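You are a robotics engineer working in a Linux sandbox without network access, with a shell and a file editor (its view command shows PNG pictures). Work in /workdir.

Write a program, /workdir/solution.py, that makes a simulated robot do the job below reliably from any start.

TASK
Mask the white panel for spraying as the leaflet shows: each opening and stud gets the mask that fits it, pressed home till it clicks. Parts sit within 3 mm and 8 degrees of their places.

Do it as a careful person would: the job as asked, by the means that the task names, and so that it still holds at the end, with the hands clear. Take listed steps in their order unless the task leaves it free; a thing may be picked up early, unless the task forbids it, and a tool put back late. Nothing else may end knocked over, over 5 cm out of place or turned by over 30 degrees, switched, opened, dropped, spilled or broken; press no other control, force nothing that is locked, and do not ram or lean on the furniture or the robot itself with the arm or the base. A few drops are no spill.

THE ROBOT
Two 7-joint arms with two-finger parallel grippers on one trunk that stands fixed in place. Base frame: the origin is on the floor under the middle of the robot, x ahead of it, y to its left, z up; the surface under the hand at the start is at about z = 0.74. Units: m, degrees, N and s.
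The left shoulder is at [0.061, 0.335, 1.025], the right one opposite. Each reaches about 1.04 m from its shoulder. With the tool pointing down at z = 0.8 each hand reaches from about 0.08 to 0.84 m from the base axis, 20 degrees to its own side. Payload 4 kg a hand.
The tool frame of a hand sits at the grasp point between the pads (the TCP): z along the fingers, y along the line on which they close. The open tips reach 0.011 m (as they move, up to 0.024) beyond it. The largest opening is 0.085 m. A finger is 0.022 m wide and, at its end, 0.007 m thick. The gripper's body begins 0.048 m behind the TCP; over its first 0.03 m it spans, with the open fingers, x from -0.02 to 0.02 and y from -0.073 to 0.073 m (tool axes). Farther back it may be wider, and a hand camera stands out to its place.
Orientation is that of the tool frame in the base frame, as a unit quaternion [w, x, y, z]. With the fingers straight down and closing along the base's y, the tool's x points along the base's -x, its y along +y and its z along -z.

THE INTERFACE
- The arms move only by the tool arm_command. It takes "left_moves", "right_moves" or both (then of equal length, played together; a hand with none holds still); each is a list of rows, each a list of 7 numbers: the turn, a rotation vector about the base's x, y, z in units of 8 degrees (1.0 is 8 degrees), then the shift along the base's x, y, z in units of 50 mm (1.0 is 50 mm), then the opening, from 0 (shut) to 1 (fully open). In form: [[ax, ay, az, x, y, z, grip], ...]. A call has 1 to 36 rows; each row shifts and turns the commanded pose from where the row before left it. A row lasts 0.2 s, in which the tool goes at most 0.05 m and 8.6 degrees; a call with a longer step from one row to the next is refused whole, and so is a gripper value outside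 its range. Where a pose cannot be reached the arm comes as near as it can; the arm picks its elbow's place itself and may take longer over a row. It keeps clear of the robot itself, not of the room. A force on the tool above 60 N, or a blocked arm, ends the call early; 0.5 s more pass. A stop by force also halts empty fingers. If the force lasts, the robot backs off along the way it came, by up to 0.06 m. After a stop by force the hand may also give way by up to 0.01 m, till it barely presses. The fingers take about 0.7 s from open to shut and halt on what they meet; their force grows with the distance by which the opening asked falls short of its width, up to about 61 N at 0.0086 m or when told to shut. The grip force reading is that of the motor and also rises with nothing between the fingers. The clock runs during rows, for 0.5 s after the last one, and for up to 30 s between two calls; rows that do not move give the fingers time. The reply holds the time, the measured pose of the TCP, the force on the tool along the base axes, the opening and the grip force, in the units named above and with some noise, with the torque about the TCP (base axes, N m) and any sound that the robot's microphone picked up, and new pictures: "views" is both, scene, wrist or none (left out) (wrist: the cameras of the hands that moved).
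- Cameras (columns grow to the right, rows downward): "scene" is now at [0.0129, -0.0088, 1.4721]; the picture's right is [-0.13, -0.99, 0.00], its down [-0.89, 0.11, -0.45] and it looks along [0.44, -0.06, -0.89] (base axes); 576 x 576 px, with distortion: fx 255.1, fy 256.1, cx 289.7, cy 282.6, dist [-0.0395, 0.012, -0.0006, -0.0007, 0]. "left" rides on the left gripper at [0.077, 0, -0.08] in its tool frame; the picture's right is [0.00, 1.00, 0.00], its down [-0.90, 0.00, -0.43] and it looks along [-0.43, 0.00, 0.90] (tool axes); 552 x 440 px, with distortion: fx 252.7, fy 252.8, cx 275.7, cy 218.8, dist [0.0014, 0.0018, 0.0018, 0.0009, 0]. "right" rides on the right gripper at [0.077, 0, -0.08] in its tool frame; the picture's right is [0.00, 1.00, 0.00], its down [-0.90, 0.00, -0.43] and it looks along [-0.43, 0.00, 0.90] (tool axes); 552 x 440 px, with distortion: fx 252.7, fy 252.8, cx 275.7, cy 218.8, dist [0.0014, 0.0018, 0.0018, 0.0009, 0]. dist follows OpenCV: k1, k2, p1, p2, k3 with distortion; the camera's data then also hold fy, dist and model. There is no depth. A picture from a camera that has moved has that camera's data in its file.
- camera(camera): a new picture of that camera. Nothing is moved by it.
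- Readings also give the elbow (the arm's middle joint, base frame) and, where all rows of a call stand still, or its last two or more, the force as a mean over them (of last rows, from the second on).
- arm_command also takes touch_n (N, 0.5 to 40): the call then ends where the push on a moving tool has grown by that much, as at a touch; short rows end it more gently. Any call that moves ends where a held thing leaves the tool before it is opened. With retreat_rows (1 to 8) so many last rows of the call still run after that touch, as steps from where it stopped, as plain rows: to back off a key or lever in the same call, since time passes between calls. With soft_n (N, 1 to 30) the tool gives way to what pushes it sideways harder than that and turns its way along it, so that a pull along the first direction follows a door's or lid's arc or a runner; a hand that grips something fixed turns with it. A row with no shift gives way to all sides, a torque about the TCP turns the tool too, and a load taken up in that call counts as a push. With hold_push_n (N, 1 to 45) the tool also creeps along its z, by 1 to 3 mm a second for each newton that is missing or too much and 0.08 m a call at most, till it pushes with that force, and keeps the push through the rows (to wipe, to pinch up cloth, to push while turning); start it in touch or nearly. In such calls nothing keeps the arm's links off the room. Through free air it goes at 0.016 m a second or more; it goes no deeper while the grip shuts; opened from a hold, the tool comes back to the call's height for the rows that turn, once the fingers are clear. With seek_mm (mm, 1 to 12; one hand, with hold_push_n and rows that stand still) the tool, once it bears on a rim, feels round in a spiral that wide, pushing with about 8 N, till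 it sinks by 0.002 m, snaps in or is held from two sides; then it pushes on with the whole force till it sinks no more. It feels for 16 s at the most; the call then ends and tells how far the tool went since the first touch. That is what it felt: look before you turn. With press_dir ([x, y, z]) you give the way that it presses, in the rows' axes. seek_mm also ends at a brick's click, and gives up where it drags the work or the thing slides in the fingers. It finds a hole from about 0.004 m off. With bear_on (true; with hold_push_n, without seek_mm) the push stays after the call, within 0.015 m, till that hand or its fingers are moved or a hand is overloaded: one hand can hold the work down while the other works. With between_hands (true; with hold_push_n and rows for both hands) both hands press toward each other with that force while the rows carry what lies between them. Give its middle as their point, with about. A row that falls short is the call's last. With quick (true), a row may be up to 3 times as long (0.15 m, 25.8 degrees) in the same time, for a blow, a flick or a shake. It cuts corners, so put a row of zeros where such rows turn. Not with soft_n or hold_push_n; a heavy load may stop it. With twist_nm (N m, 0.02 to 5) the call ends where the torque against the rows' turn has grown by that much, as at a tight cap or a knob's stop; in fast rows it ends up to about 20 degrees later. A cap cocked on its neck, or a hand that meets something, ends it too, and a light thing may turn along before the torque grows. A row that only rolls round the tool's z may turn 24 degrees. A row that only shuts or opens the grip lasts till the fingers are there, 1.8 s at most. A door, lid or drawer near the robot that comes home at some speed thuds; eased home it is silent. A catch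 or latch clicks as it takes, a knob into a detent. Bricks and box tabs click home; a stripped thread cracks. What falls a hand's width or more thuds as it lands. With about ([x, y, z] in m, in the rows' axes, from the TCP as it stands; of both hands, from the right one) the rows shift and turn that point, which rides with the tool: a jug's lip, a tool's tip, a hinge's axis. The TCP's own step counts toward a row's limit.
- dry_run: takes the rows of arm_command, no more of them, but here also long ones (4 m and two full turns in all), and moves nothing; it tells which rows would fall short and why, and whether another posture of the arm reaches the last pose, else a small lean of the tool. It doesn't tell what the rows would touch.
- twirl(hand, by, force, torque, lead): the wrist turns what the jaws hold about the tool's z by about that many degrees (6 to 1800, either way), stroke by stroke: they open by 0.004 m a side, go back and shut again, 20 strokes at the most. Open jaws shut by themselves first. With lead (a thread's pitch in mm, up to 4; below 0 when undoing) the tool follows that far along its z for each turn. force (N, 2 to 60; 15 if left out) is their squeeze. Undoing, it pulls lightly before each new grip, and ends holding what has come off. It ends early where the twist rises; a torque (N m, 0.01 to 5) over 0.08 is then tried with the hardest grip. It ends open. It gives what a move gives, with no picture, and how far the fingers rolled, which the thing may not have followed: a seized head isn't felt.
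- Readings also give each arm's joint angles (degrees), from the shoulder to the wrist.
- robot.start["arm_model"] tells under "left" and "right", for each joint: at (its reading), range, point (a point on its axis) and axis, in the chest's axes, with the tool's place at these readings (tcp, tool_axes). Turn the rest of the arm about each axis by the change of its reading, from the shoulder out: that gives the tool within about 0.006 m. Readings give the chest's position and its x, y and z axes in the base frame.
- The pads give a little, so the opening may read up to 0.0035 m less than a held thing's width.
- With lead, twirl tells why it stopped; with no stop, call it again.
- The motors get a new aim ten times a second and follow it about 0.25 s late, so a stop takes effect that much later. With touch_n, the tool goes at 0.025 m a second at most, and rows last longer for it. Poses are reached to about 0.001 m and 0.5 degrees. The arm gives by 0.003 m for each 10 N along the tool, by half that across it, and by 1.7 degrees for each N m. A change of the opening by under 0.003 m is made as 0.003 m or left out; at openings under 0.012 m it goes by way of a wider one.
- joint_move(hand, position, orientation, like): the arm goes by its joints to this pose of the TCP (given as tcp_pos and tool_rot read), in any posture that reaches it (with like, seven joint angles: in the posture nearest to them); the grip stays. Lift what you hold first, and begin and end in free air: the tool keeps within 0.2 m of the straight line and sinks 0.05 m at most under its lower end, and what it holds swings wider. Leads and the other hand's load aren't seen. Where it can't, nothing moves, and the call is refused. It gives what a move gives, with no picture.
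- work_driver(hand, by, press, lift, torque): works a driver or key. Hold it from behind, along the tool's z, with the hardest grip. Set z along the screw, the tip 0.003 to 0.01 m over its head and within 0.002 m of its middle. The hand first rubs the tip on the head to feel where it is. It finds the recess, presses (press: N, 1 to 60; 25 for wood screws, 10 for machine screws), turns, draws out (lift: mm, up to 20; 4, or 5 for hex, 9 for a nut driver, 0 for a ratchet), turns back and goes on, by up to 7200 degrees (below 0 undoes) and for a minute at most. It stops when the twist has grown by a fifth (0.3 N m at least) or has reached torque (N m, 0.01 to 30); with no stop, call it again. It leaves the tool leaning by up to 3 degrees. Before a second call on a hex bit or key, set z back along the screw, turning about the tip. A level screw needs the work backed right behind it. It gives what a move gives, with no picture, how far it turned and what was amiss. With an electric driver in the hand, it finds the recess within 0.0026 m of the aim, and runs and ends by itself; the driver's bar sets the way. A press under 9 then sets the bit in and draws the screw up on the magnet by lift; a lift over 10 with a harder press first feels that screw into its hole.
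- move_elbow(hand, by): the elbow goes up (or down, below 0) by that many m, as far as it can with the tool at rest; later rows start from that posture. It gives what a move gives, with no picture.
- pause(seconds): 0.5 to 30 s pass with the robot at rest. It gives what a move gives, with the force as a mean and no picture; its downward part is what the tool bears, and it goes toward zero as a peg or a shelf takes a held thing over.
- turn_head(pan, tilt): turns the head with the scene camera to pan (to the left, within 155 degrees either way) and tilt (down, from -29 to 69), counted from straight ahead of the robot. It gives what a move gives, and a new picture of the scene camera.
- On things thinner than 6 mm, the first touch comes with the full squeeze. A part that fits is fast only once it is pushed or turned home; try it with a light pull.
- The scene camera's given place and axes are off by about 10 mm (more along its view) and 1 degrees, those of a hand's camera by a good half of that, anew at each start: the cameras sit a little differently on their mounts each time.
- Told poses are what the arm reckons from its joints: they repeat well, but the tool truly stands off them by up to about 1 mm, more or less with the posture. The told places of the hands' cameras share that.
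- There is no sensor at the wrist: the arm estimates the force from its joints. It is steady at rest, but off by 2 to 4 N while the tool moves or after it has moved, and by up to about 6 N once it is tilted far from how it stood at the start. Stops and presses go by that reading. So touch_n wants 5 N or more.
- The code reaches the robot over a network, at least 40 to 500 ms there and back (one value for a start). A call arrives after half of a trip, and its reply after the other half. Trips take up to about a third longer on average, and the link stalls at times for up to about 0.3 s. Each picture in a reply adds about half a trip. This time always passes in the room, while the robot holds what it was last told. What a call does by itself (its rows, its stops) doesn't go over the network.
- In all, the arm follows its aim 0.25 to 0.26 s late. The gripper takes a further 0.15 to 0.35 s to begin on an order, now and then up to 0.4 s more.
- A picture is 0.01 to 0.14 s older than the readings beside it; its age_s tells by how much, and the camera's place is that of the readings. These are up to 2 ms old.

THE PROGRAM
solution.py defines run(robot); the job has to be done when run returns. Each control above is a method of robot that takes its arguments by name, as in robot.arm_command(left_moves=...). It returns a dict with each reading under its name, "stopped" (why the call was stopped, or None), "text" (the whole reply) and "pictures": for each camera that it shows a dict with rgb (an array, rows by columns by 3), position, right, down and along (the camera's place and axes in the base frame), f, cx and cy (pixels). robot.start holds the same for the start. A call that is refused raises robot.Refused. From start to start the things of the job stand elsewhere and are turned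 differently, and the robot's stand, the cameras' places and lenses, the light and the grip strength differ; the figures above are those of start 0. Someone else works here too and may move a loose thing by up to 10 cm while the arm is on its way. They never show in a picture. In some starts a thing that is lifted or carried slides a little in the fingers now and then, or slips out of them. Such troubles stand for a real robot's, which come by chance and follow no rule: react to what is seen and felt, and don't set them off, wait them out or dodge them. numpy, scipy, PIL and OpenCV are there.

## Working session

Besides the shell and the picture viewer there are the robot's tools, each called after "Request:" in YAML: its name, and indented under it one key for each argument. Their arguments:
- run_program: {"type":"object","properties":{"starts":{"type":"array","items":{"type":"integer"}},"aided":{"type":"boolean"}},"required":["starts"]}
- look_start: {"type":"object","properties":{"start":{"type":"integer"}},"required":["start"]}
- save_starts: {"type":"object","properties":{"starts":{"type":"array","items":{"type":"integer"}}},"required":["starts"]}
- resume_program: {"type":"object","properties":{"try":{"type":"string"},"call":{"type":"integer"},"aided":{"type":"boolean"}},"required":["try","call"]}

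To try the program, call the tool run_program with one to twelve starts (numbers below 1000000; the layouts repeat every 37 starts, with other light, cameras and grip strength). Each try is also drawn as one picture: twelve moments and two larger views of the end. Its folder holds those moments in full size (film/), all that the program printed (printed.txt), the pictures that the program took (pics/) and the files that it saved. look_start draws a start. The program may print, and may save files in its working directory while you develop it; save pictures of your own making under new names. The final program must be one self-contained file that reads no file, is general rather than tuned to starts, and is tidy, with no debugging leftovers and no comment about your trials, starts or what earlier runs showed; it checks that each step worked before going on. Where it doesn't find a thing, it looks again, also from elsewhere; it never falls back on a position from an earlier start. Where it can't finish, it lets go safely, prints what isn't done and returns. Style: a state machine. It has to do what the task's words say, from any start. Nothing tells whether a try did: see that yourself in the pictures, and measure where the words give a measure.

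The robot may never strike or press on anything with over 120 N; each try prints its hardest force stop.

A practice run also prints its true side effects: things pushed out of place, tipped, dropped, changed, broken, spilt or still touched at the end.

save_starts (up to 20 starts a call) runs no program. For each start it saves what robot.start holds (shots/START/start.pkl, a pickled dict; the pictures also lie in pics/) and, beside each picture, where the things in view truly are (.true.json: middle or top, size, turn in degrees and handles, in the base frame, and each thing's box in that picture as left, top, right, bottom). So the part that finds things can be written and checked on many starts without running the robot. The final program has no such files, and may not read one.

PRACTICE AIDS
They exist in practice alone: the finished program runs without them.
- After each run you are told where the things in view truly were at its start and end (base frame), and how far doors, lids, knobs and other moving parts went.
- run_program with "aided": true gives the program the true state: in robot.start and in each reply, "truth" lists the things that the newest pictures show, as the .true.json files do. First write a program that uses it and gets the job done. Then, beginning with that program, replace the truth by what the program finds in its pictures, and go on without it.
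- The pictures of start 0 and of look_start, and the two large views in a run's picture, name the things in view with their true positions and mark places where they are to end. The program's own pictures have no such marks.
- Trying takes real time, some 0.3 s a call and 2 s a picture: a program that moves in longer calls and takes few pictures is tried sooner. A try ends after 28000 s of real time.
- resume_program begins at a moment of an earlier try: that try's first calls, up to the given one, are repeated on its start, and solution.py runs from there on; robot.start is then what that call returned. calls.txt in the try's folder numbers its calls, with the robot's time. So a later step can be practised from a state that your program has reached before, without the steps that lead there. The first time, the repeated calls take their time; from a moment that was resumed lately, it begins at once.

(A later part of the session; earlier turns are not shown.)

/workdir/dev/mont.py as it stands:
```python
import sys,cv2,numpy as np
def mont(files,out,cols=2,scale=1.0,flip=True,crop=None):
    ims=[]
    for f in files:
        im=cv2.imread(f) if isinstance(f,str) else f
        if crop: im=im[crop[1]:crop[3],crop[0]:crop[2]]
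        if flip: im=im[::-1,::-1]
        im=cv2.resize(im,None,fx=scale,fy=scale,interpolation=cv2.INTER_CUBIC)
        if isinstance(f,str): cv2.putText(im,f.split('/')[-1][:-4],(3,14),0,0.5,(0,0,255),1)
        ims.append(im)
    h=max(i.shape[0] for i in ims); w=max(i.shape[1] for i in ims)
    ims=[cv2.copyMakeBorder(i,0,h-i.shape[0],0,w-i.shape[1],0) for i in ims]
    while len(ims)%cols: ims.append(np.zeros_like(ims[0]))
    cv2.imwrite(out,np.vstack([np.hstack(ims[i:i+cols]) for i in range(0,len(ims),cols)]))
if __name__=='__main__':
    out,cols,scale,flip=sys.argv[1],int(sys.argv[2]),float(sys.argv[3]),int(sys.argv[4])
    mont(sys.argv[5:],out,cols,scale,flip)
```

```bash
cd /workdir && cat src/i_plan.py
```

```text
# ---------------------------------------------------------------- planning: grips, seatings, meetings, viewpoints

STANDOFF = 65 * MM
HOVER = 42 * MM
STEEPEST_SEATING = 36
MEETING_COST, SETTING_DOWN_COST = 1.0, 8.0
# The gap between a pad and the mask, the gap between a finger and other things (both in mm), and their cost.
MARGINS = ((4, 3, 0), (2.5, 2, 0.8), (1.5, 1, 2.5))

Pick = namedtuple('Pick', 'cost hand mask grip tool opening')
Seating = namedtuple('Seating', 'cost index place')
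Meeting = namedtuple('Meeting', 'cost place grip tool')


class Grip:
    """A way to hold a mask: the tool's pose in the mask's frame, the width held, and the width to be passed."""

    def __init__(self, tool, width, passage, cost):
        self.tool, self.width, self.passage, self.cost = tool, width, passage, cost


def extremes(local, margin):
    """The outermost points between the pads, grown by a margin; points are given from the middle of the tips."""
    between = (abs(local[..., 0]) < PAD_HALF_WIDTH + margin) & (local[..., 2] < margin)
    return np.where(between, local[..., 1], 1).min(-1), np.where(between, local[..., 1], -1).max(-1)


def axial_grip(kind, R, level, offset, depth, cost):
    """The grip in which a level of the mask's axis lies offset from the pads' middle and depth behind their tips."""
    local = (kind.outline - Z * level * MM) @ R + np.array([offset, 0, -depth]) * MM
    width, passage = (2 * extremes(local, margin)[1] for margin in (0, 3 * MM))
    return Grip(pose(R, Z * level * MM - R @ (offset * MM, 0, tip_depth(width) - depth * MM)), width, passage, cost)


@lru_cache(None)
def handle_grips(kind):
    """Grips from above the handle, with which a mask can be pressed home."""
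    grips = []
    for twist, pitch, lowest in itertools.product(kind.twists, range(-30, 31, 10), (6.5, 9, 11.5, 14)):
        depth = (18 - lowest - 11 * abs(np.sin(np.radians(pitch)))) / np.cos(np.radians(pitch))
        cost = (pitch / 22) ** 2 + ((lowest - (10 if kind is CAP else 6.5)) / 7) ** 2 + twist / 200
        if depth > 0:
            grips.append(axial_grip(kind, turn(Z, twist) @ turn(Y, pitch) @ FINGERS_DOWN, 18, 0, depth, cost))
    return grips


@lru_cache(None)
def foot_grips(kind):
    """Grips across the flange, or a cap's open end, that leave the handle to the other hand."""
    grips = []
    for twist, pitch, (depth, cost) in itertools.product(kind.twists, range(-180, 180, 10),
                                                         ((7.5, 0), (4.5, 0.2), (2.8, 1.2))):
        R = turn(Z, twist) @ turn(Y, pitch) @ FINGERS_DOWN
        if abs(pitch) >= 60:
            offset = 6.5 * np.sign(pitch) * (abs(pitch) < 170)
            grips.append(axial_grip(kind, R, 3.5 if kind is CAP else 1.5, offset, depth, cost))
    return grips


def pinches(mask):
    """Grips from above at any angle to the mask.

    The good ones meet it at two opposite spots well inside the pads; with the others the closing fingers turn it.
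    """
    kind, grips = mask.kind, []
    tips = level_grid(np.arange(-10, 11, 2.5) * MM, [0], 0) + Z * np.arange(-10, 6, 1.5)[:, None] * MM
    tips = tips.reshape(-1, 3)
    around_middle = (abs(tips[:, 0]) < 6 * MM) & (tips[:, 2] > 1.5 * MM)
    for yaw, pitch, roll in itertools.product(range(0, 180, 10), range(-36, 37, 12), (0, -10, 10)):
        R = mask.pose[:3, :3].T @ turn(Z, yaw) @ FINGERS_DOWN @ turn(Y, pitch) @ turn(X, roll)
        local = (kind.outline - kind.middle) @ R - tips[:, None]
        (low, high), (outer_low, outer_high), passed = (extremes(local, margin * MM) for margin in (-1.5, 1.5, 3))
        inside_pads = (low - outer_low < MM) & (outer_high - high < MM) & (high - low > 8 * MM)
        for i in np.nonzero(inside_pads | around_middle)[0]:
            width, centre = high[i] - low[i], (high[i] + low[i]) / 2
            cost = 5 + abs(tips[i, 0]) / (4 * MM) + width / 0.01 if around_middle[i] else np.inf
            if inside_pads[i]:
                inside = local[i, (abs(local[i, :, 0]) < PAD_HALF_WIDTH) & (local[i, :, 2] < 0)]
                a, b = (inside[abs(inside[:, 1] - side[i]) < 0.6 * MM][:, ::2] for side in (low, high))
                skew = np.linalg.norm(a[:, None] - b, axis=-1).min() / width
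                if skew < 0.36:
                    bite = min(-a[:, 1].min(), -b[:, 1].min())
                    depth = min(-inside[half * (inside[:, 1] - centre) >= 0, 2].min() for half in (1, -1))
                    cost = 7 * skew + 2 * max(0, 1 - bite / (4 * MM)) + 8 * max(0, 1 - depth / (8 * MM))
                    cost += abs(tips[i, 0]) / (12 * MM) + width / 0.04
            if np.isfinite(cost):
                passage = 2 * max(passed[1][i] - centre, centre - passed[0][i])
                tool = pose(R, kind.middle + R @ (tips[i] + (0, centre, -tip_depth(width))))
                grips += [Grip(tool @ pose(turn(Z, half)), width, passage, cost) for half in (0, 180)]
    return grips


def sighting_pose(target, direction, distance, side, aim=6):
    """The tool pose whose camera sees the target from a direction, with the camera on one side of the hand."""
    R = axes(-unit(direction), side) @ turn(Y, aim)
    return pose(R, target + distance * unit(direction) - R @ CAMERA_SEAT)


def first_good(options, good):
    """The cheapest of the options that passes a costly test; each begins with its cost."""
    finite = sorted((option for option in options if np.isfinite(option[0])), key=lambda option: option[0])
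    return next(filter(good, finite), None)


def clears(relief, T, opening, margin, backs=(0,)):
    """Whether a hand keeps margin mm from the relief, at T and drawn back from there by so many mm."""
    fingers, body = hand_skin(opening)
    return all(relief.room(carry(backed(T, back * MM), fingers), margin) > 1.2 * MM
               and relief.room(carry(backed(T, back * MM), body), margin + 4) > 3 * MM for back in backs)


class Planner:
    """Chooses poses for one kind of mask, with the bench as it stands."""

    def __init__(self, rig, kind):
        self.rig, self.bench, self.kind = rig, rig.bench, kind
        self.seatings, self.sequels = {}, {}

    def seating(self, hand, held):
        """The best free place for a mask that sits at this pose in the hand."""
        tool = inverse(held)
        fingers = carry(tool, hand_skin(0.012)[0])
        if angle(tool[:3, 2], -Z) > STEEPEST_SEATING or not 3.5 * MM < fingers[:, 2].min() < 18 * MM:
            return None
        width = np.ptp(carry(held, self.kind.pieces[-1])[:, 1])
        options = []
        for index, roll in itertools.product(self.bench.free_places(self.kind), self.kind.rolls):
            place = self.bench.place(self.kind, index) @ roll
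            T = place @ tool
            awkward = angle(T[:3, 0] * (1, 1, 0), turn(Z, 35 * hand.side) @ -X) / 120
            options.append(Seating(hand.strain(T) + hand.strain(shifted(T, 0.055 * Z)) + awkward, index, place))
        return first_good(options, lambda way: clears(self.bench.relief(), way.place @ tool, width + RELEASE, 2))

    def seating_with(self, hand, grip):
        if (hand, grip) not in self.seatings:
            self.seatings[hand, grip] = self.seating(hand, inverse(grip.tool))
        return self.seatings[hand, grip]

    @staticmethod
    def fit_together(relative, width, grip, least=2.2 * MM):
        """Whether a taker at this pose in the giver's frame can come, and the giver can go, without their touching."""
        wide = grip.passage + RELEASE
        for giver_back, giver_opening, taker_back, taker_opening in (
                (0, width, 0, grip.width), (0, width, 0, wide), (0, width + RELEASE, 0, grip.width),
                (0, width, 0.02, wide), (0.015, width + RELEASE, 0, grip.width)):
            T, boxes = shifted(backed(relative, taker_back), Z * giver_back), hand_boxes(giver_opening)
            fingers, body = hand_skin(taker_opening)
            if box_distance(carry(T, fingers), boxes) < least or box_distance(carry(T, body), boxes) < 3 * least:
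                return False
        return True

    def meeting(self, giver, held, width):
        """Where the other hand best takes a mask over by its handle."""
        kind, taker = self.kind, self.rig.other(giver)
        if angle(held[:3, 2], -Z) < 55 or abs(held[1, 2]) > 0.3:
            return None
        options = [(grip.cost + self.seating_with(taker, grip).cost, grip, roll @ grip.tool)
                   for grip in handle_grips(kind) if self.seating_with(taker, grip)
                   for roll in kind.rolls[::6 if kind.round else 1]]
        best = None
        for cost, grip, tool in sorted(options, key=lambda option: option[0]):
            if best and best.cost < cost + 0.3:
                break
            if self.fit_together(held @ tool, width, grip):
                found = self.meeting_place(giver, inverse(held), tool)
                if found and (best is None or cost + found[0] < best.cost):
                    best = Meeting(cost + found[0], found[1], grip, tool)
        return best

    def meeting_place(self, giver, giving, taking):
        """A pose for the mask, low over the bench, at which both hands can hold it."""
        taker = self.rig.other(giver)
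        between = unit(giving[:3, 2] - taking[:3, 2])
        down = giving[:3, 2] + taking[:3, 2] - 0.05 * giving[:3, 0]
        own = axes(between, down)
        options = []
        for yaw, lean, height in itertools.product((0, -25, 25), (0, -25, 25), (0.1, 0.14, 0.19)):
            R = turn(Z, yaw) @ turn(Y, lean) @ axes(-giver.side * Y, -Z) @ own.T
            place = pose(R, self.bench.point(-0.1, 0, height))
            strain = giver.strain(place @ giving) + taker.strain(place @ taking)
            options.append((strain + (abs(yaw) + abs(lean)) / 100 + (height - 0.1) * 8, place))
        skin = np.vstack(hand_skin(0.04))[::3]

        def clear(option):
            return all(self.bench.headroom(carry(option[1] @ T, skin)) > 0
                       and np.isfinite(hand.strain(backed(option[1] @ T, STANDOFF)))
                       for hand, T in ((giver, giving), (taker, taking)))

        return first_good(options, clear)

    def sequel(self, hand, grip):
        """The cost of getting a mask to its place once it is held like this."""
        if (hand, grip) not in self.sequels:
            if grip in handle_grips(self.kind):
                way, extra = self.seating_with(hand, grip), 0
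            else:
                way, extra = self.meeting(hand, inverse(grip.tool), grip.width), MEETING_COST
            self.sequels[hand, grip] = way.cost + extra if way else SETTING_DOWN_COST
        return self.sequels[hand, grip]

    def opening_for(self, mask, grip, tool):
        """The widest opening with which the fingers fit in around a mask, after its cost."""
        relief = self.bench.relief([mask])
        swept = level_grid(np.linspace(-9, 9, 5) * MM, np.linspace(-0.5, 0.5, 9) * grip.width, tip_depth(grip.width))
        if relief.room(carry(tool, swept), 0) > 0 and clears(relief, tool, grip.width, 0):
            for beside, margin, cost in MARGINS:
                opening = grip.passage + 2 * beside * MM
                if opening <= FULL_OPENING and clears(relief, tool, opening, margin, (0, 12, 30, 65)):
                    return cost, opening
        return np.inf, None

    def pick(self, masks, failures, only_to_move=False):
        """The cheapest way to take up one of the masks, for its place or only to move it elsewhere."""
        best = Pick(SETTING_DOWN_COST + 12 * only_to_move, *[None] * 5)
        for mask in masks:
            for cost, hand, grip, tool in self.reachable(mask, failures, only_to_move):
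                if cost >= best.cost:
                    break
                if cost + self.sequels.get((hand, grip), 0) < best.cost:
                    tightness, opening = self.opening_for(mask, grip, tool)
                    cost += tightness
                    if cost < best.cost:
                        cost += hand.strain(tool) + hand.strain(backed(tool, STANDOFF))
                    if cost < best.cost and not only_to_move:
                        cost += self.sequel(hand, grip)
                    if cost < best.cost:
                        best = Pick(cost, hand, mask, grip, tool, opening)
        return best if best.hand else None

    def reachable(self, mask, failures, only_to_move):
        """Grips on a mask that are worth a closer look, the cheapest first; those like failed ones cost more."""
        kind = mask.kind
        if only_to_move:
            grips, frames = pinches(mask), mask.pose[None]
        else:
            grips = handle_grips(kind) + foot_grips(kind)
            frames = kind.squared(mask.pose, np.cross(Z, mask.axis)) @ np.array(kind.rolls)
        tools = frames[:, None] @ np.array([grip.tool for grip in grips]).reshape(-1, 4, 4)
        leans = np.degrees(np.arccos(np.clip(-tools[..., 2, 2], -1, 1)))
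        costs = np.array([grip.cost for grip in grips]) + (leans / 30) ** 2 + 3 * abs(tools[..., 2, 1])
        corners = np.array([finger_corners(grip.passage + 3 * MM) for grip in grips]).reshape(-1, 16, 3)
        corners = corners @ tools[..., :3, :3].swapaxes(-1, -2) + tools[..., None, :3, 3]
        free = (leans < 47) & (corners[..., 2] > self.bench.relief([mask]).at(corners)).all(-1)
        options = []
        for hand in self.rig.hands:
            stretch = np.linalg.norm(tools[..., :3, 3] - WRIST_TO_TCP * tools[..., :3, 2] - hand.shoulder, axis=-1)
            total = costs + max(0, -hand.side * mask.middle[1] - 0.05) / 0.08
            for failed in failures:
                if failed.hand is hand and norm(failed.mask.middle - mask.middle) < 0.02:
                    total = total + 2 * (np.einsum('...ij,ij', tools[..., :3, :3], failed.tool[:3, :3]) > 2.85)
            within = free & (stretch < LONGEST_REACH) & (hand.side * mask.middle[1] > -0.22)
            options += [(total[i, j], hand, grips[j], tools[i, j]) for i, j in np.argwhere(within)]
        return sorted(options, key=lambda option: option[0])

    def backdrop(self, eye, target):
        """How much things of the mask's own colour stand behind it, as seen from the eye."""
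        half = (self.kind.boxes[..., :2].max() + 4 * MM) / norm(target - eye)
        return sum(max(0, 1 - np.radians(angle(thing.middle - eye, target - eye))
                       / (half + thing.kind.radius / norm(thing.middle - eye)))
                   for thing in self.bench.things() if thing.kind.colour == self.kind.colour)

    def watching_pose(self, seater, tool, target, earlier):
        """Where the other hand's camera sees a mask that hovers at the target, unlike from the earlier eyes."""
        hand = self.rig.other(seater)
        options = []
        stands = itertools.product(range(-15, 121, 15), (22, 30, 38, 48), (0.17, 0.21, 0.26))
        for azimuth, elevation, distance in stands:
            direction = turn(Z, -azimuth * hand.side) @ turn(Y, elevation) @ -X
            askew = abs(min(angle(direction * (1, 1, 0), sign * tool[:3, 1]) for sign in (1, -1)) - 25)
            askew += 4 * max(0, askew - 25) * (self.kind is not CAP or direction @ tool[:3, 0] > 0)
            cost = abs(elevation - 26) / 15 + (distance - 0.17) / 0.06 + askew / 40
            cost += 5 * self.backdrop(target + distance * direction, target)
            cost += 3 * sum(angle(direction, eye - target) < 20 for eye in earlier)
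            for roll in (0, -45, 45, -90, 90):
                T = sighting_pose(target, direction, distance, turn(direction, roll) @ Z)
                options.append((cost + abs(roll) / 150 + hand.strain(T), T, direction))
        skin, boxes = hand.skin(), hand_boxes(seater.opening)

        def good(option):
            _, T, direction = option
            return (self.bench.headroom(carry(T, skin)) > 0
                    and all(self.rig.apart(hand, T, seater, shifted(tool, -Z * drop)) > 0.035 for drop in (0, 0.05))
                    and np.isinf(first_hit(carry(inverse(tool), target), (direction @ tool[:3, :3])[None], boxes)[0]))

        best = first_good(options, good)


def survey_pose(bench, hand, target, eye, yaw):
    """The easiest pose from which a hand's camera looks at the target about as from the eye."""
    back, skin = unit((hand.shoulder - target) * (1, 1, 0)), hand.skin()
    options = []
    for pull, twist, aim in itertools.product((0, 0.04, 0.08, 0.12, 0.17, 0.23), (0, 15, -15, 30, -30), (6, 17, -6)):
        side = turn(Z, (yaw + twist) * hand.side) @ -X
        T = sighting_pose(target, eye + pull * back - target, norm(eye - target), side, aim)
        options.append((hand.strain(T) + pull / 0.05 + abs(twist) / 30 + abs(aim - 6) / 19, T))
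    best = first_good(options, lambda option: bench.headroom(carry(option[1], skin)) > 0)
    return best[1] if best else hand.park


def resting_place(bench, hand):
    """The tool pose for laying the held mask on a bare spot of the table that both hands reach."""
    relief, held = bench.relief(), hand.load.pose
    spots = carry(bench.foot, level_grid(np.arange(-0.16, -0.1, 0.01), np.arange(-0.2, 0.21, 0.01), 0))
    spots = spots.reshape(-1, 3)
    crowding = sum(relief.at(spots, widen) > TABLE_Z + MM for widen in (22, 30, 40))
    costs = 2 * crowding + np.linalg.norm(spots - bench.point(-0.125, 0), axis=1) * 4 + abs(spots[:, 1]) * 4
    fingers, outline = hand_skin(hand.opening)[0], carry(held, hand.load.kind.outline)
    options = []
    for pitch, yaw in itertools.product(range(-45, 46, 5), range(0, 360, 30)):
        R = turn(Z, yaw) @ FINGERS_DOWN @ turn(Y, pitch)
        axis = R @ held[:3, 2]
        lowest = (outline @ R[2]).min()
        fall = max(0, lowest - (fingers @ R[2]).min() + 1.5 * MM)
        cost = 4 * abs(axis[2]) + abs(pitch) / 60 + fall / (3 * MM) + 0.5 * abs(axis[1])
        for i in np.argsort(costs)[:12:3]:
            T = pose(R, spots[i] - (R @ hand.load.middle) * (1, 1, 0) + Z * (fall - lowest))
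            options.append((cost + costs[i] + hand.strain(T), T))
    best = first_good(options, lambda option: clears(relief, shifted(option[1], MM * Z), hand.opening + RELEASE, 3))


def pressing_pose(rig, mask, index):
    """A hand, and the pose in which its shut finger tips bear on the top of a mask that is home."""
    top, relief = carry(rig.bench.place(mask.kind, index), Z * mask.kind.top), rig.bench.relief([mask])
    options = []
    for hand, yaw, pitch in itertools.product(rig.hands, range(0, 360, 15), range(-30, 31, 10)):
        R = turn(Z, yaw) @ FINGERS_DOWN @ turn(Y, pitch)
        T = pose(R, top - R @ (np.sign(pitch) * PAD_HALF_WIDTH, 0, tip_depth(0)))
        options.append((hand.strain(T) + hand.strain(shifted(T, 30 * MM * Z)) + (pitch / 15) ** 2, hand, T))
    best = first_good(options, lambda option: clears(relief, shifted(option[2], 2 * MM * Z), 0, 2))
    if best is None:
        raise Setback('the %s is out of reach' % mask.kind.name)
    return best[1:]
```

```bash
cd /workdir && cat src/g_bench.py src/e_masks.py
```

```text
# ---------------------------------------------------------------- the bench and what lies on it

# In mm from the middle of the panel's foot: plate, panel, clamps, racks, rack pegs, the neighbour's nozzle stand.
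FIXTURES = np.array([(-75, -130, 0, 75, 130, 12), (-65, -110, 12, 65, 110, 42),
                     (-14, 111, 12, 14, 128, 30), (-14, -128, 12, 14, -111, 30),
                     (-125, 170, 0, 75, 280, 14), (-125, -280, 0, 75, -170, 14),
                     (-62, -227, 14, -58, -223, 24), (-97, -191, 14, -93, -187, 24),
                     (-97, -263, 14, -93, -259, 24), (5, -510, 0, 45, -412, 40)]).reshape(-1, 2, 3) * MM
POCKETS = ((45, 225, 15, 29), (-5, 197, 6, 13), (-5, 253, 6, 13), (45, -225, 12, 12), (-5, -199, 7, 7),
           (-5, -251, 7, 7), (-52, 199, 4, 4), (-52, 251, 4, 4), (-97, 199, 4, 4), (-97, 251, 4, 4))
LEAFLET_HALF, LEAFLET_DEPTH, LEAFLET_HEIGHT, LEAFLET_SLOPE = 0.21, 0.195, 0.265, 1.75
NEIGHBOURS_LEAFLETS = ((0.11, -0.62), (0.11, 0.76))
TABLE_FRONT, WALL = -0.21, 0.31
MAP_CORNER, MAP_SHAPE = np.array([0.1, -0.9]), (1100, 1800)
LEAST_SCORE = 0.68


class Relief:
    """A map of heights with cells of 1 mm, and its versions with the obstacles widened."""

    def __init__(self, heights=None):
        self.heights = np.full(MAP_SHAPE, TABLE_Z, np.float32) if heights is None else heights.copy()
        self.widened = {}

    def add(self, points, cut=False):
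        """Raises the map (or cuts it down) to the points' greatest height, all over their convex footprint."""
        cells = (points[:, :2] - MAP_CORNER) / MM
        low = np.clip(cells.min(0).astype(int), 0, MAP_SHAPE)
        patch = self.heights[low[0]:max(0, int(cells[:, 0].max()) + 2), low[1]:max(0, int(cells[:, 1].max()) + 2)]
        if patch.size:
            hull = cv2.convexHull(np.round(cells - low)[:, ::-1].astype(np.int32))
            drawn = cv2.fillConvexPoly(patch.copy(), hull, float(points[:, 2].max()))
            patch[:] = drawn if cut else np.maximum(patch, drawn)

    def add_box(self, frame, box, cut=False):
        self.add(carry(frame, list(itertools.product(*np.transpose(box)))), cut)

    def add_leaflet(self, frame):
        for x in np.arange(0, LEAFLET_DEPTH, 2 * MM):
            top = min(LEAFLET_HEIGHT, LEAFLET_SLOPE * (x + 2 * MM))
            self.add_box(frame, [(x, -LEAFLET_HALF, 0), (x + 2 * MM, LEAFLET_HALF, top)])

    def at(self, points, widen=0):
        """The greatest height within so many mm of each point; the least, if they are negative."""
        if widen not in self.widened:
            shape = cv2.MORPH_ELLIPSE if widen < 6 else cv2.MORPH_RECT
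            disc = cv2.getStructuringElement(shape, (2 * abs(widen) + 1,) * 2)
            self.widened[widen] = (cv2.dilate if widen > 0 else cv2.erode)(self.heights, disc)
        cells = np.round((np.asarray(points)[..., :2] - MAP_CORNER) / MM).astype(int)
        return self.widened[widen][cells[..., 0].clip(0, MAP_SHAPE[0] - 1), cells[..., 1].clip(0, MAP_SHAPE[1] - 1)]

    def room(self, points, widen):
        """How far the lowest of the points stays above the map."""
        return float((points[..., 2] - self.at(points, widen)).min())


class Bench:
    """The work place as far as it is known: the panel, its surroundings, and the masks."""

    def __init__(self):
        self.loose, self.seated, self.studs, self.clutter = [], {}, [], []
        self.panel = self.foot = self.fixtures = self.leaflets = self.ground = self.support = None
        self.fixed = Relief(Relief().heights + 0.12)
        self.relief_key = self.last_relief = None

    def set_up(self, panel, leaflet=None):
        """Draws the fixed things; while the leaflet's place is unknown, it may be anywhere behind the panel."""
        self.panel, self.foot = panel, shifted(panel, Z * (TABLE_Z - PANEL_TOP))
        self.fixtures = [(self.foot, FIXTURES)]
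        self.studs = [Mask(STUD, panel @ place) for place in STUD.places]
        self.ground = Relief()
        for box in FIXTURES[[0, 1, 4, 5]]:
            self.ground.add_box(self.foot, box)
        self.support = Relief(self.ground.heights)
        for x, y, hx, hy in POCKETS:
            self.support.add_box(self.foot, np.array([(x - hx, y - hy, 3), (x + hx, y + hy, 3)]) * MM, cut=True)
        self.fixed = Relief()
        for box in list(FIXTURES) + [[(WALL, -1.5, 0), (1, 1.5, 0.6)]]:
            self.fixed.add_box(self.foot, box)
        guesses = [(0.085, -0.09), (0.085, 0.09)] if leaflet is None else []
        self.leaflets = [self.foot @ flat_pose(x, y, 0, 0) for x, y in list(NEIGHBOURS_LEAFLETS) + guesses]
        self.leaflets += [] if leaflet is None else [leaflet]
        for frame in self.leaflets:
            self.fixed.add_leaflet(frame)
        if leaflet is not None:
            sheet = np.array([[(0, -LEAFLET_HALF, -3 * MM), (0.306, LEAFLET_HALF, 0)]])
            self.fixtures.append((leaflet @ pose(spin(-Y * np.arctan(LEAFLET_SLOPE))), sheet))
        self.relief_key = None

    def point(self, x, y, z=0):
        return carry(self.foot, (x, y, z))

    def place(self, kind, index):
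        return self.panel @ kind.places[index]

    def free_places(self, kind):
        return [index for index in range(len(kind.places)) if (kind, index) not in self.seated]

    def dark_holes(self):
        holes = [(x, y, r, r) for x, y, r in ROUND_HOLES] + list(SQUARE_HOLES[len(self.seated) > 0:])
        return [(self.panel, np.array([[(x - a, y - b, -1), (x + a, y + b, 0)] for x, y, a, b in holes]) * MM)]

    def register(self, view, held=()):
        """Corrects a view's camera by the panel and the racks; returns how many of their marks agree."""
        solids = [(mask.pose, mask.kind.boxes + [[-1.5 * MM], [1.5 * MM]]) for mask in self.things() + list(held)]
        return register(view, self.panel, BENCH_MARKS, 2 * ARM_SLACK, (4, 2, 1.5), solids)[0]

    def floor(self, points):
        """What each point may rest on; one that seems to lie deep in a wall is taken to be beside it."""
        near = self.support.at(points, -2)
        return np.where(points[:, 2] > near - 3 * MM, near, self.support.at(points, -6))

    def things(self):
        return self.studs + list(self.seated.values()) + self.loose

    def relief(self, without=()):
        masks = [mask for mask in self.things() if mask not in without]
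        key = [mask.pose.tobytes() for mask in masks] + [len(self.clutter)]
        if key != self.relief_key:
            self.relief_key, self.last_relief = key, Relief(self.fixed.heights)
            for mask in masks:
                for piece in mask.kind.pieces:
                    self.last_relief.add(carry(mask.pose, piece))
            for points in self.clutter:
                self.last_relief.add(points)
        return self.last_relief

    def headroom(self, points):
        """The room that a moving hand has beyond its safety margin."""
        return self.relief().room(points, 15) - 15 * MM

    def votes(self, views, colour, points):
        """For each point, how many views show the colour there and how many have it in sight."""
        hits, sights = np.zeros((2, len(points)))
        for view in views:
            pixels, lines = view.project(points), points - view.eye
            distances = np.linalg.norm(lines, axis=1)
            open_to_view = view.inside(pixels, 1) & (lines @ view.camera[:3, 2] > 0.5 * distances)
            cover = view.to_solids(lines / distances[:, None], self.fixtures + view.grippers, points[0], 2)
            open_to_view &= cover > distances
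            sights += open_to_view
            hits += open_to_view & (map_coordinates(view.shows(colour), pixels.T[::-1], order=0) > 0)
        return hits, sights

    def find_leaflet(self, views):
        """The leaflet's front edge: behind it no view shows the bare table."""
        xs, ys = np.arange(0.04, 0.26, 2 * MM), np.arange(-0.38, 0.35, 2 * MM)
        grid = carry(self.foot, level_grid(xs, ys, 0))
        free = np.max([view.sample(view.shows('table').astype(np.float32), grid) for view in views], axis=0)
        best = (-np.inf, None)
        for yaw in np.radians(np.arange(-10, 10.1, 0.5)):
            local = level_grid(np.arange(-0.036, 0.11, 2 * MM), np.arange(-0.24, 0.241, 2 * MM), 0) @ spin(Z * yaw)
            beyond = np.maximum(-local[..., 0], abs(local[..., 1]) - LEAFLET_HALF)
            template = np.clip(beyond / MM, -1, 1) * (abs(beyond) < 12 * MM) * (local[..., 0] < 0.08)
            scores = cv2.matchTemplate(2 * free - 1, template.astype(np.float32), cv2.TM_CCORR)
            _, score, _, (col, row) = cv2.minMaxLoc(scores)
            if score / abs(template).sum() > best[0]:
                best = (score / abs(template).sum(), self.foot @ flat_pose(xs[row] + 0.036, ys[col] + 0.24, 0, yaw))
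        return best[1] if best[0] > 0.4 else None

    def sightings(self, views, kind, place, radius, mask=None):
        """The best sightings of a place, with all known masks but this one left out of them."""
        others = [other for other in self.things() if other is not mask and other.kind.colour == kind.colour
                  and norm(other.middle - place) < 0.15]
        found = []
        for view in sorted(views, key=lambda view: norm(view.eye - place)):
            if len(found) < 5 and view.inside(view.project(place), 3):
                sighting = Sighting(view, kind, place, radius, self, others)
                found += [sighting] if sighting.usable and len(sighting.contour) >= 15 else []
        return found

    def patches(self, views, kind):
        """Groups of points, just above the ground, where most views that see them show the kind's colour."""
        cell = 2 * MM
        grid = carry(self.foot, level_grid(np.arange(TABLE_FRONT, WALL - 0.02, cell), np.arange(-0.56, 0.53, cell), 0))
        grid[..., 2] = self.ground.at(grid) + 7 * MM
        maybe = np.max([view.sample(view.shows(kind.colour).astype(np.uint8), grid) for view in views], axis=0) > 0
        maybe &= self.fixed.at(grid) < grid[..., 2] + 6 * MM
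        if maybe.any():
            hits, sights = self.votes(views, kind.colour, grid[maybe])
            maybe[maybe] = (hits >= 0.6 * sights) & (hits >= 2)
        count, labels = cv2.connectedComponents(grown(grown(maybe, -1), 1).astype(np.uint8))
        return [grid[labels == label] for label in range(1, count)]

    def find_masks(self, views):
        """Finds the loose masks anew; other things of their colours become clutter."""
        self.loose, self.clutter = [], []
        for kind in KINDS:
            for points in self.patches(views, kind):
                self.explain(views, kind, points)
            found = sorted((mask for mask in self.loose if mask.kind is kind), key=lambda mask: -mask.score)
            for mask in found[len(self.free_places(kind)):]:
                self.loose.remove(mask)
                self.clutter.append(carry(mask.pose, kind.outline))

    def explain(self, views, kind, points):
        """Fits masks to a patch of colour until little of it is left."""
        for _ in range(4):
            points = self.unexplained(points, kind)
            if len(points) < (175 if kind is WINDOW else 15):
                return
            middle = points[np.linalg.norm(points - points.mean(0), axis=1).argmin()]
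            sightings = self.sightings(views, kind, middle, 2 * kind.radius)
            plausible = len(sightings) > 1 and len(points) < 250 * (kind.radius / 0.018) ** 2
            mask = search(kind, middle, self.floor, sightings) if plausible else None
            if mask is None or mask.score < LEAST_SCORE:
                if middle[2] < PANEL_TOP:
                    self.clutter.append(points + Z * min(0.03, 0.002 * np.sqrt(len(points))))
                return
            if kind is CAP:
                mask.hollow = hollowness(mask, sightings)
                if mask.hollow < 0:
                    mask.turn_over()
            self.loose.append(mask)

    def unexplained(self, points, kind):
        for mask in self.things():
            if mask.kind.colour == kind.colour and len(points):
                outline = carry(mask.pose, mask.kind.outline)[:, :2] / MM
                hull = cv2.convexHull(outline.astype(np.float32))
                points = points[[cv2.pointPolygonTest(hull, (x, y), True) < -3 for x, y in points[:, :2] / MM]]
        return points


# ---------------------------------------------------------------- the masks

class Kind:
    """A sort of mask, made of convex pieces that are given as sections (z, radius) or (z, half x, half y) in mm.

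    Its z axis runs from the nose to the handle, with z = 0 where it comes to rest on the panel.
    """

    def __init__(self, name, colour, pieces, places, oval=(1, 1)):
        self.name, self.colour = name, colour
        self.round = len(pieces[0][0]) == 2
        self.sections = [np.array([(s[0], s[1], s[-1]) for s in piece]) * MM for piece in pieces]
        self.foot, self.top = self.sections[0][0, 0], self.sections[-1][-1, 0]
        self.middle = Z * (self.foot + self.top) / 2
        self.places = [pose(turn(Z, 90), (x * MM, y * MM, 0)) for x, y in places]
        a = np.linspace(0, 2 * np.pi, 24, endpoint=False)
        circle = np.column_stack([np.cos(a), np.sin(a)])
        square = circle / abs(circle).max(1, keepdims=True)
        self.pieces = [self.rings(piece, circle * oval if self.round else square[3::6]) for piece in self.sections]
        levels = np.vstack([np.linspace(a, b, 2 + int((b[0] - a[0]) / (3 * MM)))
                            for piece in self.sections for a, b in zip(piece, piece[1:])])
        self.outline = self.rings(levels, circle[::2] if self.round else square)
        self.radius = float(np.linalg.norm(self.outline - self.middle, axis=1).max())
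        self.facets = ConvexHull(self.outline - self.middle).equations
        self.boxes = np.array([(piece.min(0), piece.max(0)) for piece in self.pieces])
        self.twists = (0,) if self.round else (0, 90)
        self.rolls = [pose(turn(Z, roll)) for roll in range(0, 360, 15 if self.round else 180)]

    @staticmethod
    def rings(sections, shape):
        return np.vstack([np.column_stack([shape * (hx, hy), np.full(len(shape), z)]) for z, hx, hy in sections])

    def laid_flat(self, R):
        """The orientation in which the mask comes to lie when it is let go at R on level ground."""
        for _ in range(2):
            under = self.facets[np.argmax(self.facets[:, :3] @ -R[2] / -self.facets[:, 3]), :3]
            R = swing(R @ under, -Z) @ R
        return R

    def squared(self, T, across):
        """The same pose; a round mask is rolled until its y axis is as near as can be to a direction."""
        x = np.cross(across, T[:3, 2])
        return pose(axes(T[:3, 2], x), T[:3, 3]) if self.round and norm(x) > 0.05 else T


def plug(nose, flange, handle):
    return (((-9, nose - 1.7), (-4.6, nose - 0.3), (0, nose)), ((0, flange), (3, flange)),
            ((3, handle), (21, handle)), ((21, handle + 0.5), (24, handle + 0.5)))


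def cover(x, y, handle):
    return (((-7.3, x - 1.9, y - 1.5), (-3.7, x - 0.2, y - 0.2), (0, x, y)),
            ((0, x + 3.5, y + 3.5), (2.5, x + 3.5, y + 3.5)), ((2.5, handle, 5.6), (22.7, handle, 5.6)))


STUDS, CAP_SHAPE = ((-8, -38), (-46, -24), (-46, -58)), (((0, 6.45), (20.3, 6.45), (23.7, 4.7)),)
KINDS = (Kind('window mask', 'black', cover(28, 14, 15.3), [(36, 30)]),
         Kind('slot mask', 'purple', cover(12, 4.4, 11), [(0, 82), (0, -82)]),
         Kind('large plug', 'green', plug(12, 15.5, 8.2), [(36, -44)]),
         Kind('medium plug', 'blue', plug(7.1, 10.6, 6.2), [(-30, 12), (-36, 52)]),
         Kind('cap', 'yellow', CAP_SHAPE, STUDS),
         Kind('small plug', 'red', plug(3.7, 7.2, 6.1), [(48, 94), (48, -94), (-48, 94), (-48, -94)]))
WINDOW, CAP = KINDS[0], KINDS[4]
STUD = Kind('stud', 'yellow', (((0, 3), (13.5, 3)),), STUDS)


def carrying_grip(kind):
    """The opening to ask for; a cap is hollow rubber and gets half the squeeze."""
    return 6 * MM if kind is CAP else 0.0


def as_held(kind, opening):
    """The shape between the fingers, in which a cap turns oval."""
    if kind is not CAP:
        return kind
    flat = min(1, (opening + 0.3 * MM) / (2 * CAP.sections[0][0, 1]))
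    return Kind(CAP.name, CAP.colour, CAP_SHAPE, STUDS, (1.6 - 0.6 * flat, flat))


class Mask:
    """One mask with its pose: in the base frame, or in the tool frame while a hand holds it."""

    def __init__(self, kind, T, score=1.0):
        self.kind, self.pose, self.score = kind, T, score
        self.flat, self.hollow = False, 0.0

    @property
    def middle(self):
        return carry(self.pose, self.kind.middle)

    @property
    def axis(self):
        return self.pose[:3, 2]

    def turn_over(self):
        self.pose = self.pose @ pose(turn(Y, 180), 2 * self.kind.middle)
        self.hollow = -self.hollow
```

```bash
cd /workdir && cat dev/trace.py; cat dev/lib.py; ls runs/031_start42 | head -20; sed -n '/^\[4[5-9][0-9] /,/^\[50[0-9]/p' runs/031_start42/log.txt | cut -c1-330 | head -70
```

```text
# ================= DEV TRACE =================
import time, pickle
np.set_printoptions(precision=1, suppress=True, linewidth=200)
NAME = {'window mask': 0, 'slot mask': 1, 'large masking plug': 2, 'medium masking plug': 3, 'masking cap': 4, 'small masking plug': 5}
JOINTS = []
LOG = []
import builtins
def print(*a): LOG.append(' '.join(map(str, a)))
class Dev:
    t = 0; truth = []; n = 0; calls = 0; job = None; pics = 0; state = ''
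def dev_wrap(robot):
    for nm in ('arm_command', 'camera', 'joint_move', 'move_elbow'):
        def mk(f, nm):
            def g(**k):
                r = f(**k); Dev.calls += 1
                Dev.t = r.get('time', Dev.t)
                if r.get('truth'): Dev.truth = r['truth']['things'] if isinstance(r['truth'], dict) else r['truth']
                if 'left_tcp_pos' in r: JOINTS.append((Dev.calls, Dev.state, {k: r[k] for k in r if k.startswith(('left_', 'right_'))}))
                if nm == 'joint_move': print('    JOINT_MOVE', k['hand'])
                if r.get('stopped'): print('    stopped:', str(r['stopped'])[:150])
                for l in r['text'].splitlines():
                    if l.startswith('heard') and 'snap' not in l: print('    ', l[:100])
                    elif nm == 'arm_command' and not l.startswith(('left_', 'right_', 'time', 'chest', 'head', 'heard', 'stopped', 'left joints', 'right joints', 'stops so')) and l.strip() and not r.get('stopped'): print('    text:', l[:160])
                return r
            return g
        setattr(Dev, nm, staticmethod(mk(getattr(robot, nm), nm)))
    Dev.start = robot.start; Dev.Refused = robot.Refused
    return Dev
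def rel(p): return (carry(inverse(Dev.job.bench.foot), p) / MM).round().astype(int)
def terr(m):
    c = [o for o in Dev.truth if NAME.get(o['name']) == [k.name for k in KINDS].index(m.kind.name)]
    if not c: return ''
    o = min(c, key=lambda o: norm(m.middle - o['centre']))
    return 'terr %s %.0f' % ((m.middle - o['centre']) / MM, angle(m.axis, Z) - o['tilt'])
def dev_zoom(v, centre, half, s):
    u = np.round(v.project(centre) - half).astype(int)
    im = cv2.warpAffine(v.rgb[..., ::-1].copy(), np.array([[s, 0, (0.5 - u[0]) * s - 0.5], [0, s, (0.5 - u[1]) * s - 0.5]], float), (240, 240), flags=cv2.INTER_CUBIC)
    return im, u
TILES = []
def dev_overlay(m, S, tag):
    for s in S:
        half = max(8, int(s.scale * (m.kind.radius + 0.012))); z = 240 / half / 2
        im, u = dev_zoom(s.view, m.middle, half, z)
        for p in m.kind.pieces:
            uv = (s.view.project(carry(m.pose, p)) - u + 0.5) * z - 0.5
            cv2.polylines(im, [cv2.convexHull(np.round(uv * 8).astype(np.int32))], True, (255, 255, 255), 1, cv2.LINE_AA, 3)
        pts, _ = crossings(s.share, grown(s.known, -1))
        for q in ((pts + s.corner - u + 0.5) * z - 0.5): cv2.circle(im, tuple(np.round(q).astype(int)), 0, (255, 255, 0), -1)
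        cv2.putText(im, '%d %s %.2f' % (Dev.calls, tag, m.score), (2, 12), 0, 0.45, (0, 0, 255))
        TILES.append(im)
def dev_flush():
    for k in range(0, len(TILES), 35):
        t = TILES[k:k + 35]; t = t + [np.zeros((240, 240, 3), np.uint8)] * (-len(t) % 7)
        cv2.imwrite('fits%d.png' % (k // 35), np.vstack([np.hstack(t[i:i + 7]) for i in range(0, len(t), 7)]))
    pickle.dump(JOINTS, open('joints.pkl', 'wb'))
    pickle.dump(RECORDS, open('records.pkl', 'wb'))
RECORDS = []
def dump_view(v): return dict(rgb=v.rgb, told=v.told, focal=v.focal, centre=v.centre, dist=v.dist, tool=v.tool, grippers=v.grippers, hand=v.hand.name, mount=v.hand.mount_error, white=v.hand.white, local=v.local, doubt=v.doubt)
def dump_bench(b): return dict(panel=b.panel, leaflet=b.leaflets[-1], loose=[(KINDS.index(m.kind), m.pose, m.flat) for m in b.loose], seated=[(KINDS.index(k), i, m.pose) for (k, i), m in b.seated.items()], clutter=b.clutter)
_read = Hand.read
def hread(self, reply):
    _read(self, reply); self.force = np.array(reply[self.name + '_contact_force'])
Hand.read = hread
_look = Rig.look
def look(self, hand):
    v = _look(self, hand); Dev.views.append(v); return v
Rig.look = look
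_align = align
def align(kind, T, sightings, floor=None, weights=LOOSE, reaches=(4, 4, 3, 2, 1.5, 1, 0.7, 0.5, 0.5)):
    m = _align(kind, T, sightings, floor, weights, reaches)
    if Dev.state not in ('locate', 'survey') and len(reaches) == 9:
        g = Mask(kind, T)
        if Dev.state != 'inspect' or m.score < 0.7:
            print('    fit %.2f d %s %.1fdeg %s' % (m.score, (m.middle - g.middle) / MM, angle(m.axis, g.axis), terr(m))); dev_overlay(m, sightings, Dev.state)
    return m
_bending = Hand.bending
def bending(self, goal):
    if goal[1] == 35: print('    UNFLIP', self.name, self.joints.round())
    return _bending(self, goal)
Hand.bending = bending
_holl = hollowness
def hollowness(cap, S):
    e = _holl(cap, S)
    if Dev.state not in ('locate', 'survey'): print('    hollow %.2f' % e)
    return e
_reg = Bench.register
def reg(self, view, held=()):
    n = _reg(self, view, held)
    if Dev.state in ('pick', 'seat'): print('    reg %d %s' % (n, small_step(view.local) / MM))
    return n
Bench.register = reg
_press = Rig.press_down
def press_down(self, hand, home, rim, dab=False):
    log = []; g = self.push; f0 = hand.force
    def push(h, F, *a, **k):
        g(h, F, *a, **k); r = self.clicked; f = h.force - f0; d = (h.pose - home)[:3, 3] / MM
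        log.append('%s%d:%.1f[%.1f,%.1f] %.0f(%.0f,%.0f) o%.1f%s' % ('S' * bool(k), F, d[2], d[0], d[1], f[2], f[0], f[1], h.opening / MM, '*' * r)); return r
    self.push = push
    try: r = _press(self, hand, home, rim, dab)
    finally: del self.push
    print('    press', ' | '.join(log))
    return r
Rig.press_down = press_down
def traced(name):
    f = getattr(Job, name)
    def g(self):
        Dev.state = name; Dev.job = self; Dev.views = []
        c = self.carrier
        rec = dict(state=name, call=Dev.calls, move=self.only_to_move, bench=self.bench.panel is not None and dump_bench(self.bench), load=c and (c.name, KINDS.index(c.load.kind), c.load.pose.copy()))
        if name == 'pick':
            p = self.chosen; R = p.grip.tool[:3, :3]; rec['mask'] = (KINDS.index(p.mask.kind), p.mask.pose.copy(), p.mask.flat)
            print('[%d %.0fs] PICK %s %s tilt %.0f %s cost %.1f lean %.0f pitch %.0f w %.0f gap %.1f%s' % (Dev.calls, Dev.t, p.mask.kind.colour, rel(p.mask.middle), angle(p.mask.axis, Z), p.hand.name, p.cost, angle(p.tool[:3, 2], -Z), angle(R[:, 2], -Z), p.grip.width / MM, (p.opening - p.grip.passage) / 2 / MM, ' MOVE' * self.only_to_move), 'hollow %.2f' % p.mask.hollow if p.mask.kind is CAP else '')
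        elif name not in ('choose', 'dispatch'):
            print('[%d %.0fs] %s' % (Dev.calls, Dev.t, name.upper()), '%s open %.1f pitch %.0f' % (c.name, c.opening / MM, angle(c.load.axis, -Z)) if c else '')
        try: r = f(self)
        finally:
            rec['views'] = [dump_view(v) for v in Dev.views]; rec['truth'] = Dev.truth
            if Dev.views: RECORDS.append(rec)
        if name in ('locate', 'survey'): print('    found', ' '.join('%s%.2f' % (m.kind.colour[0], m.score) for m in self.bench.loose), 'panel', self.bench.panel[:2, 3] / MM)
        return r
    setattr(Job, name, g)
for st in State:
    if st is not State.DONE: traced(st.name.lower())
def run(robot):
    t0 = time.time()
    try: Job(dev_wrap(robot)).run()
    finally:
        dev_flush(); print('END calls %d sim %.0f real %.0f seated %d' % (Dev.calls, Dev.t, time.time() - t0, len(Dev.job.bench.seated)))
        open('log.txt', 'w').write('\n'.join(LOG) + '\n'); builtins.print('\n'.join(l for l in LOG if l.startswith(('not done', 'END'))))
"""offline helpers: executes the src files into this namespace and loads surveys"""
import sys, os, pickle, glob, time, json
sys.path.insert(0, '/workdir/dev')
for f in sorted(glob.glob('/workdir/src/*.py')):
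    exec(compile(open(f).read(), f, 'exec'))
from mont import mont
np.set_printoptions(precision=4, suppress=True, linewidth=170)
START = pickle.load(open('/workdir/shots/0/start.pkl', 'rb'))
def mkview(d, hand):
    T = d['told']
    v = View(dict(rgb=d['rgb'], right=T[:3, 0], down=T[:3, 1], along=T[:3, 2], position=T[:3, 3], f=d['focal'][0], fy=d['focal'][1], cx=d['centre'][0], cy=d['centre'][1], dist=d['dist']), hand, [])
    v.tool = d['tool']; v.grippers = d.get('grippers') or [(d['tool'], hand_boxes(d['opening']))]
    return v
SURV = {int(p.split('start')[1].split('/')[0]): p for p in sorted(glob.glob('/workdir/runs/00[89]_start*/survey.pkl'))}
def load(s, fresh=False):
    d = pickle.load(open(SURV[s], 'rb'))
    hands = {n: Hand(n, START) for n in ('left', 'right')}
    views = [mkview(v, hands[v['hand']]) for v in d['views']]
    c = f'/tmp/cal{s}.pkl'
    for i in range(0, 10): views[i].grippers = views[i].grippers[:1] + views[i ^ 1].grippers[:1]
    if os.path.exists(c) and not fresh:
        panel, hands['left'].mount_error, hands['right'].mount_error = pickle.load(open(c, 'rb'))
    else:
        score, panel = max((spot_panel(v) for v in views[:2]), key=lambda s: s[0])
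        panel, used = calibrate(views, panel, list(hands.values()))
        pickle.dump((panel, hands['left'].mount_error, hands['right'].mount_error), open(c, 'wb'))
    for i in range(0, 10): views[i].grippers = views[i].grippers[:1] + views[i ^ 1].grippers[:1]
    balance([v for i, v in enumerate(views) if i not in (4, 5, 6, 7)], panel)
    src = d['truth'] or [json.load(open(f)) for f in glob.glob(f'/workdir/shots/{s}/pics/*.true.json')]
    for v in views:
        register(v, panel, BENCH_MARKS, 2 * ARM_SLACK, (3, 1.5)); v.doubt = 0.8 * MM
    return views, panel, hands, src
def things(src):
    out = []
    for t in src:
        if t is None: continue
        for o in (t['things'] if isinstance(t, dict) else t):
            if 'centre' in o and not any(q['name'] == o['name'] and norm(np.subtract(q['centre'], o['centre'])) < 0.004 for q in out): out.append(o)
    return out
def load_log(path):
    hands = {n: Hand(n, START) for n in ('left', 'right')}
    views = []
    for t, r in pickle.load(open(path, 'rb')):
        for h, p in r['pictures'].items():
            if h == 'scene': continue
            if h + '_tcp_pos' in r: hands[h].read(r)
            views.append(View(p, hands[h], hands.values())); views[-1].tag = t
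    return views, hands
def load4():
    views, hands = load_log('/workdir/runs/004_start2/log.pkl'); x = np.load('/workdir/dev/x4.npy')
    hands['right'].mount_error, hands['left'].mount_error = nudge(x[:6]), nudge(x[6:12])
    balance(views[:24], flat_pose(*x[12:16]))
    return views, flat_pose(*x[12:16]), hands
def wire(im, v, T, box, s=1, col=(0, 0, 255), off=(0, 0)):
    c = np.array(list(itertools.product(*np.array(box).reshape(2, 3).T)))
    for i in range(8):
        for j in range(i):
            if bin(i ^ j).count('1') == 1:
                P = carry(T, np.linspace(c[i], c[j], 8))
                if ((P - v.eye) @ v.camera[:3, 2]).min() < 0.02: continue
                uv = (v.project(P) - off + 0.5) * s - 0.5
                cv2.polylines(im, [np.round(uv * 8).astype(np.int32)], False, col, 1, cv2.LINE_AA, 3)
def zoom(v, centre, half, s):
    u = np.round(v.project(centre) - half).astype(int)
    im = cv2.warpAffine(v.rgb[..., ::-1].copy(), np.array([[s, 0, (0.5 - u[0]) * s - 0.5], [0, s, (0.5 - u[1]) * s - 0.5]], float), (int(2 * half * s),) * 2, flags=cv2.INTER_CUBIC)
    return im, u

def overlay(m, S, size=280, pad=0.006):
    ims = []
    for s in S:
        half = max(8, int(s.scale * (m.kind.radius + pad))); z = size / half / 2
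        im, u = zoom(s.view, m.middle, half, z)
        for p in m.kind.pieces:
            uv = (s.view.project(carry(m.pose, p)) - u + 0.5) * z - 0.5
            cv2.polylines(im, [cv2.convexHull(np.round(uv * 8).astype(np.int32))], True, (255, 255, 255), 1, cv2.LINE_AA, 3)
        pts, _ = crossings(s.share, grown(s.known, -1))
        for q in ((pts + s.corner - u + 0.5) * z - 0.5): cv2.circle(im, tuple(np.round(q).astype(int)), 1, (255, 255, 0), -1)
        for q in ((np.argwhere(~s.known)[:, ::-1] + s.corner - u + 0.5) * z - 0.5)[::2]: cv2.circle(im, tuple(np.round(q).astype(int)), 0, (0, 0, 255), -1)
        ims.append(im)
    return ims
class FakeRobot:
    start = START
def scene(s):
    views, panel, hands, t = load(s)
    c = f'/tmp/scene{s}.pkl'; b = Bench(); b.set_up(panel)
    if os.path.exists(c):
        lf, ms, cl = pickle.load(open(c, 'rb')); b.set_up(panel, lf); b.clutter = cl
        for k, T, sc, ho in ms: m = Mask(KINDS[k], T, sc); m.hollow = ho; b.loose.append(m)
    else:
        lf = b.find_leaflet(views); b.set_up(panel, lf); b.find_masks(views)
        pickle.dump((lf, [(KINDS.index(m.kind), m.pose, m.score, m.hollow) for m in b.loose], b.clutter), open(c, 'wb'))
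    return Rig(FakeRobot, b), views
def records(run):
    out = []
    for r in pickle.load(open(sorted(glob.glob(f'/workdir/runs/{run}*/records.pkl'), key=len)[0], 'rb')):
        vs = []
        for d in r['views']:
            h = Hand(d['hand'], START); h.mount_error, h.white, h.pose = d['mount'], d['white'], d['tool']
            v = mkview(d, h); v.local, v.doubt = d['local'], d['doubt']; vs.append(v)
        r['views'] = vs; out.append(r)
    return out
def bench_of(r):
    d = r['bench']; b = Bench(); b.set_up(d['panel'], d['leaflet']); b.clutter = d['clutter']
    for k, T, flat in d['loose']: m = Mask(KINDS[k], T); m.flat = flat; b.loose.append(m)
    for k, i, T in d['seated']: b.seated[KINDS[k], i] = Mask(KINDS[k], T)
    return b
def big(v, centre, half_m=0.03, size=560, gamma=0.7):
    half = int(half_m * v.focal[0] / ((centre - v.eye) @ v.camera[:3, 2])); z = size / half / 2
    im, u = zoom(v, centre, half, z)
    return np.clip((im / 255.) ** gamma * 255, 0, 255).astype(np.uint8), u, z
def draw(im, u, z, v, m, col=(255, 255, 255)):
    for p in m.kind.pieces:
        uv = (v.project(carry(m.pose, p)) - u + 0.5) * z - 0.5
        cv2.polylines(im, [cv2.convexHull(np.round(uv * 8).astype(np.int32))], True, col, 1, cv2.LINE_AA, 3)
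_scene = scene
RECS = {7: '012_start7', 9: '012_start9', 11: '012_start11', 12: '012_start12', 13: '012_start13', 17: '012_start17'}
def scene(s):
    if s in SURV: return _scene(s)
    R = records(RECS[s]); hands = {n: Hand(n, START) for n in ('left', 'right')}
    views = [v for r in R for v in r['views']]
    for v in views:
        h = hands[v.hand.name]; h.mount_error, h.white = v.hand.mount_error, v.hand.white; v.hand = h
    c = f'/tmp/scene{s}.pkl'; b = Bench()
    if os.path.exists(c):
        panel, lf, ms, cl = pickle.load(open(c, 'rb')); b.set_up(panel, lf); b.clutter = cl
        for k, T, sc, ho in ms: m = Mask(KINDS[k], T, sc); m.hollow = ho; b.loose.append(m)
    else:
        own = R[0]['views']; keep = [v.local for v in views]
        for v in own: v.local = np.eye(4)
        panel, _ = calibrate(own, max((spot_panel(v) for v in own[:2]), key=lambda s: s[0])[1], list(hands.values())); b.set_up(panel)
        for v in views: b.register(v); v.doubt = 0.8 * MM
        lf = b.find_leaflet(views); b.set_up(panel, lf); b.find_masks(views)
        pickle.dump((panel, lf, [(KINDS.index(m.kind), m.pose, m.score, m.hollow) for m in b.loose], b.clutter), open(c, 'wb'))
    return Rig(FakeRobot, b), views
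calls.txt
film
film.png
fits0.png
fits1.png
fits2.png
joints.pkl
log.txt
pics
printed.txt
records.pkl
solution.py
[457 888s] SEAT right open 11.8 pitch 10
    reg 103 [ 0.6 -0.6 -0.6 -0.7  0.5 -0.1]
    reg 123 [ 0.2 -1.2  0.5 -1.3  5.4 -1.5]
    fit 0.92 d [ 1.4 -0.6 -1.4] 0.4deg terr [-0.7  0.5  0.1] -0
    press 8:0.5[-0.3,0.7] 10(-3,0) o12.5* | 3:0.5[-0.2,0.7] 5(-4,-0) o12.5*
    fit 0.90 d [-0.   0.  -0.5] 0.1deg terr [ 0.  -0.1 -1.5] 0
[471 911s] PICK red [ 91 206   7] tilt 92 left cost 3.2 lean 16 pitch 84 w 15 gap 2.5 MOVE 
    reg 49 [ 1.5 -0.4 -0.4  3.2  3.9 -1.8]
    fit 0.88 d [ 0.2  0.3 -0. ] 0.7deg terr [ 1.1 -0.9 -0.2] -0
    stopped: stopped in row 3 (left hand): the force on the tool passed its limit at 60 N (the readings are from after the stop); the commanded pose is now the mea
pick: the small plug slipped as it was lifted
[479 925s] RECOVER left open 0.0 pitch 84
[482 930s] SURVEY 
    found r0.84 panel [575.3  -0.2]
[501 952s] PICK red [116 269   7] tilt 92 left cost 1.8 lean 12 pitch 80 w 14 gap 4.0 
```

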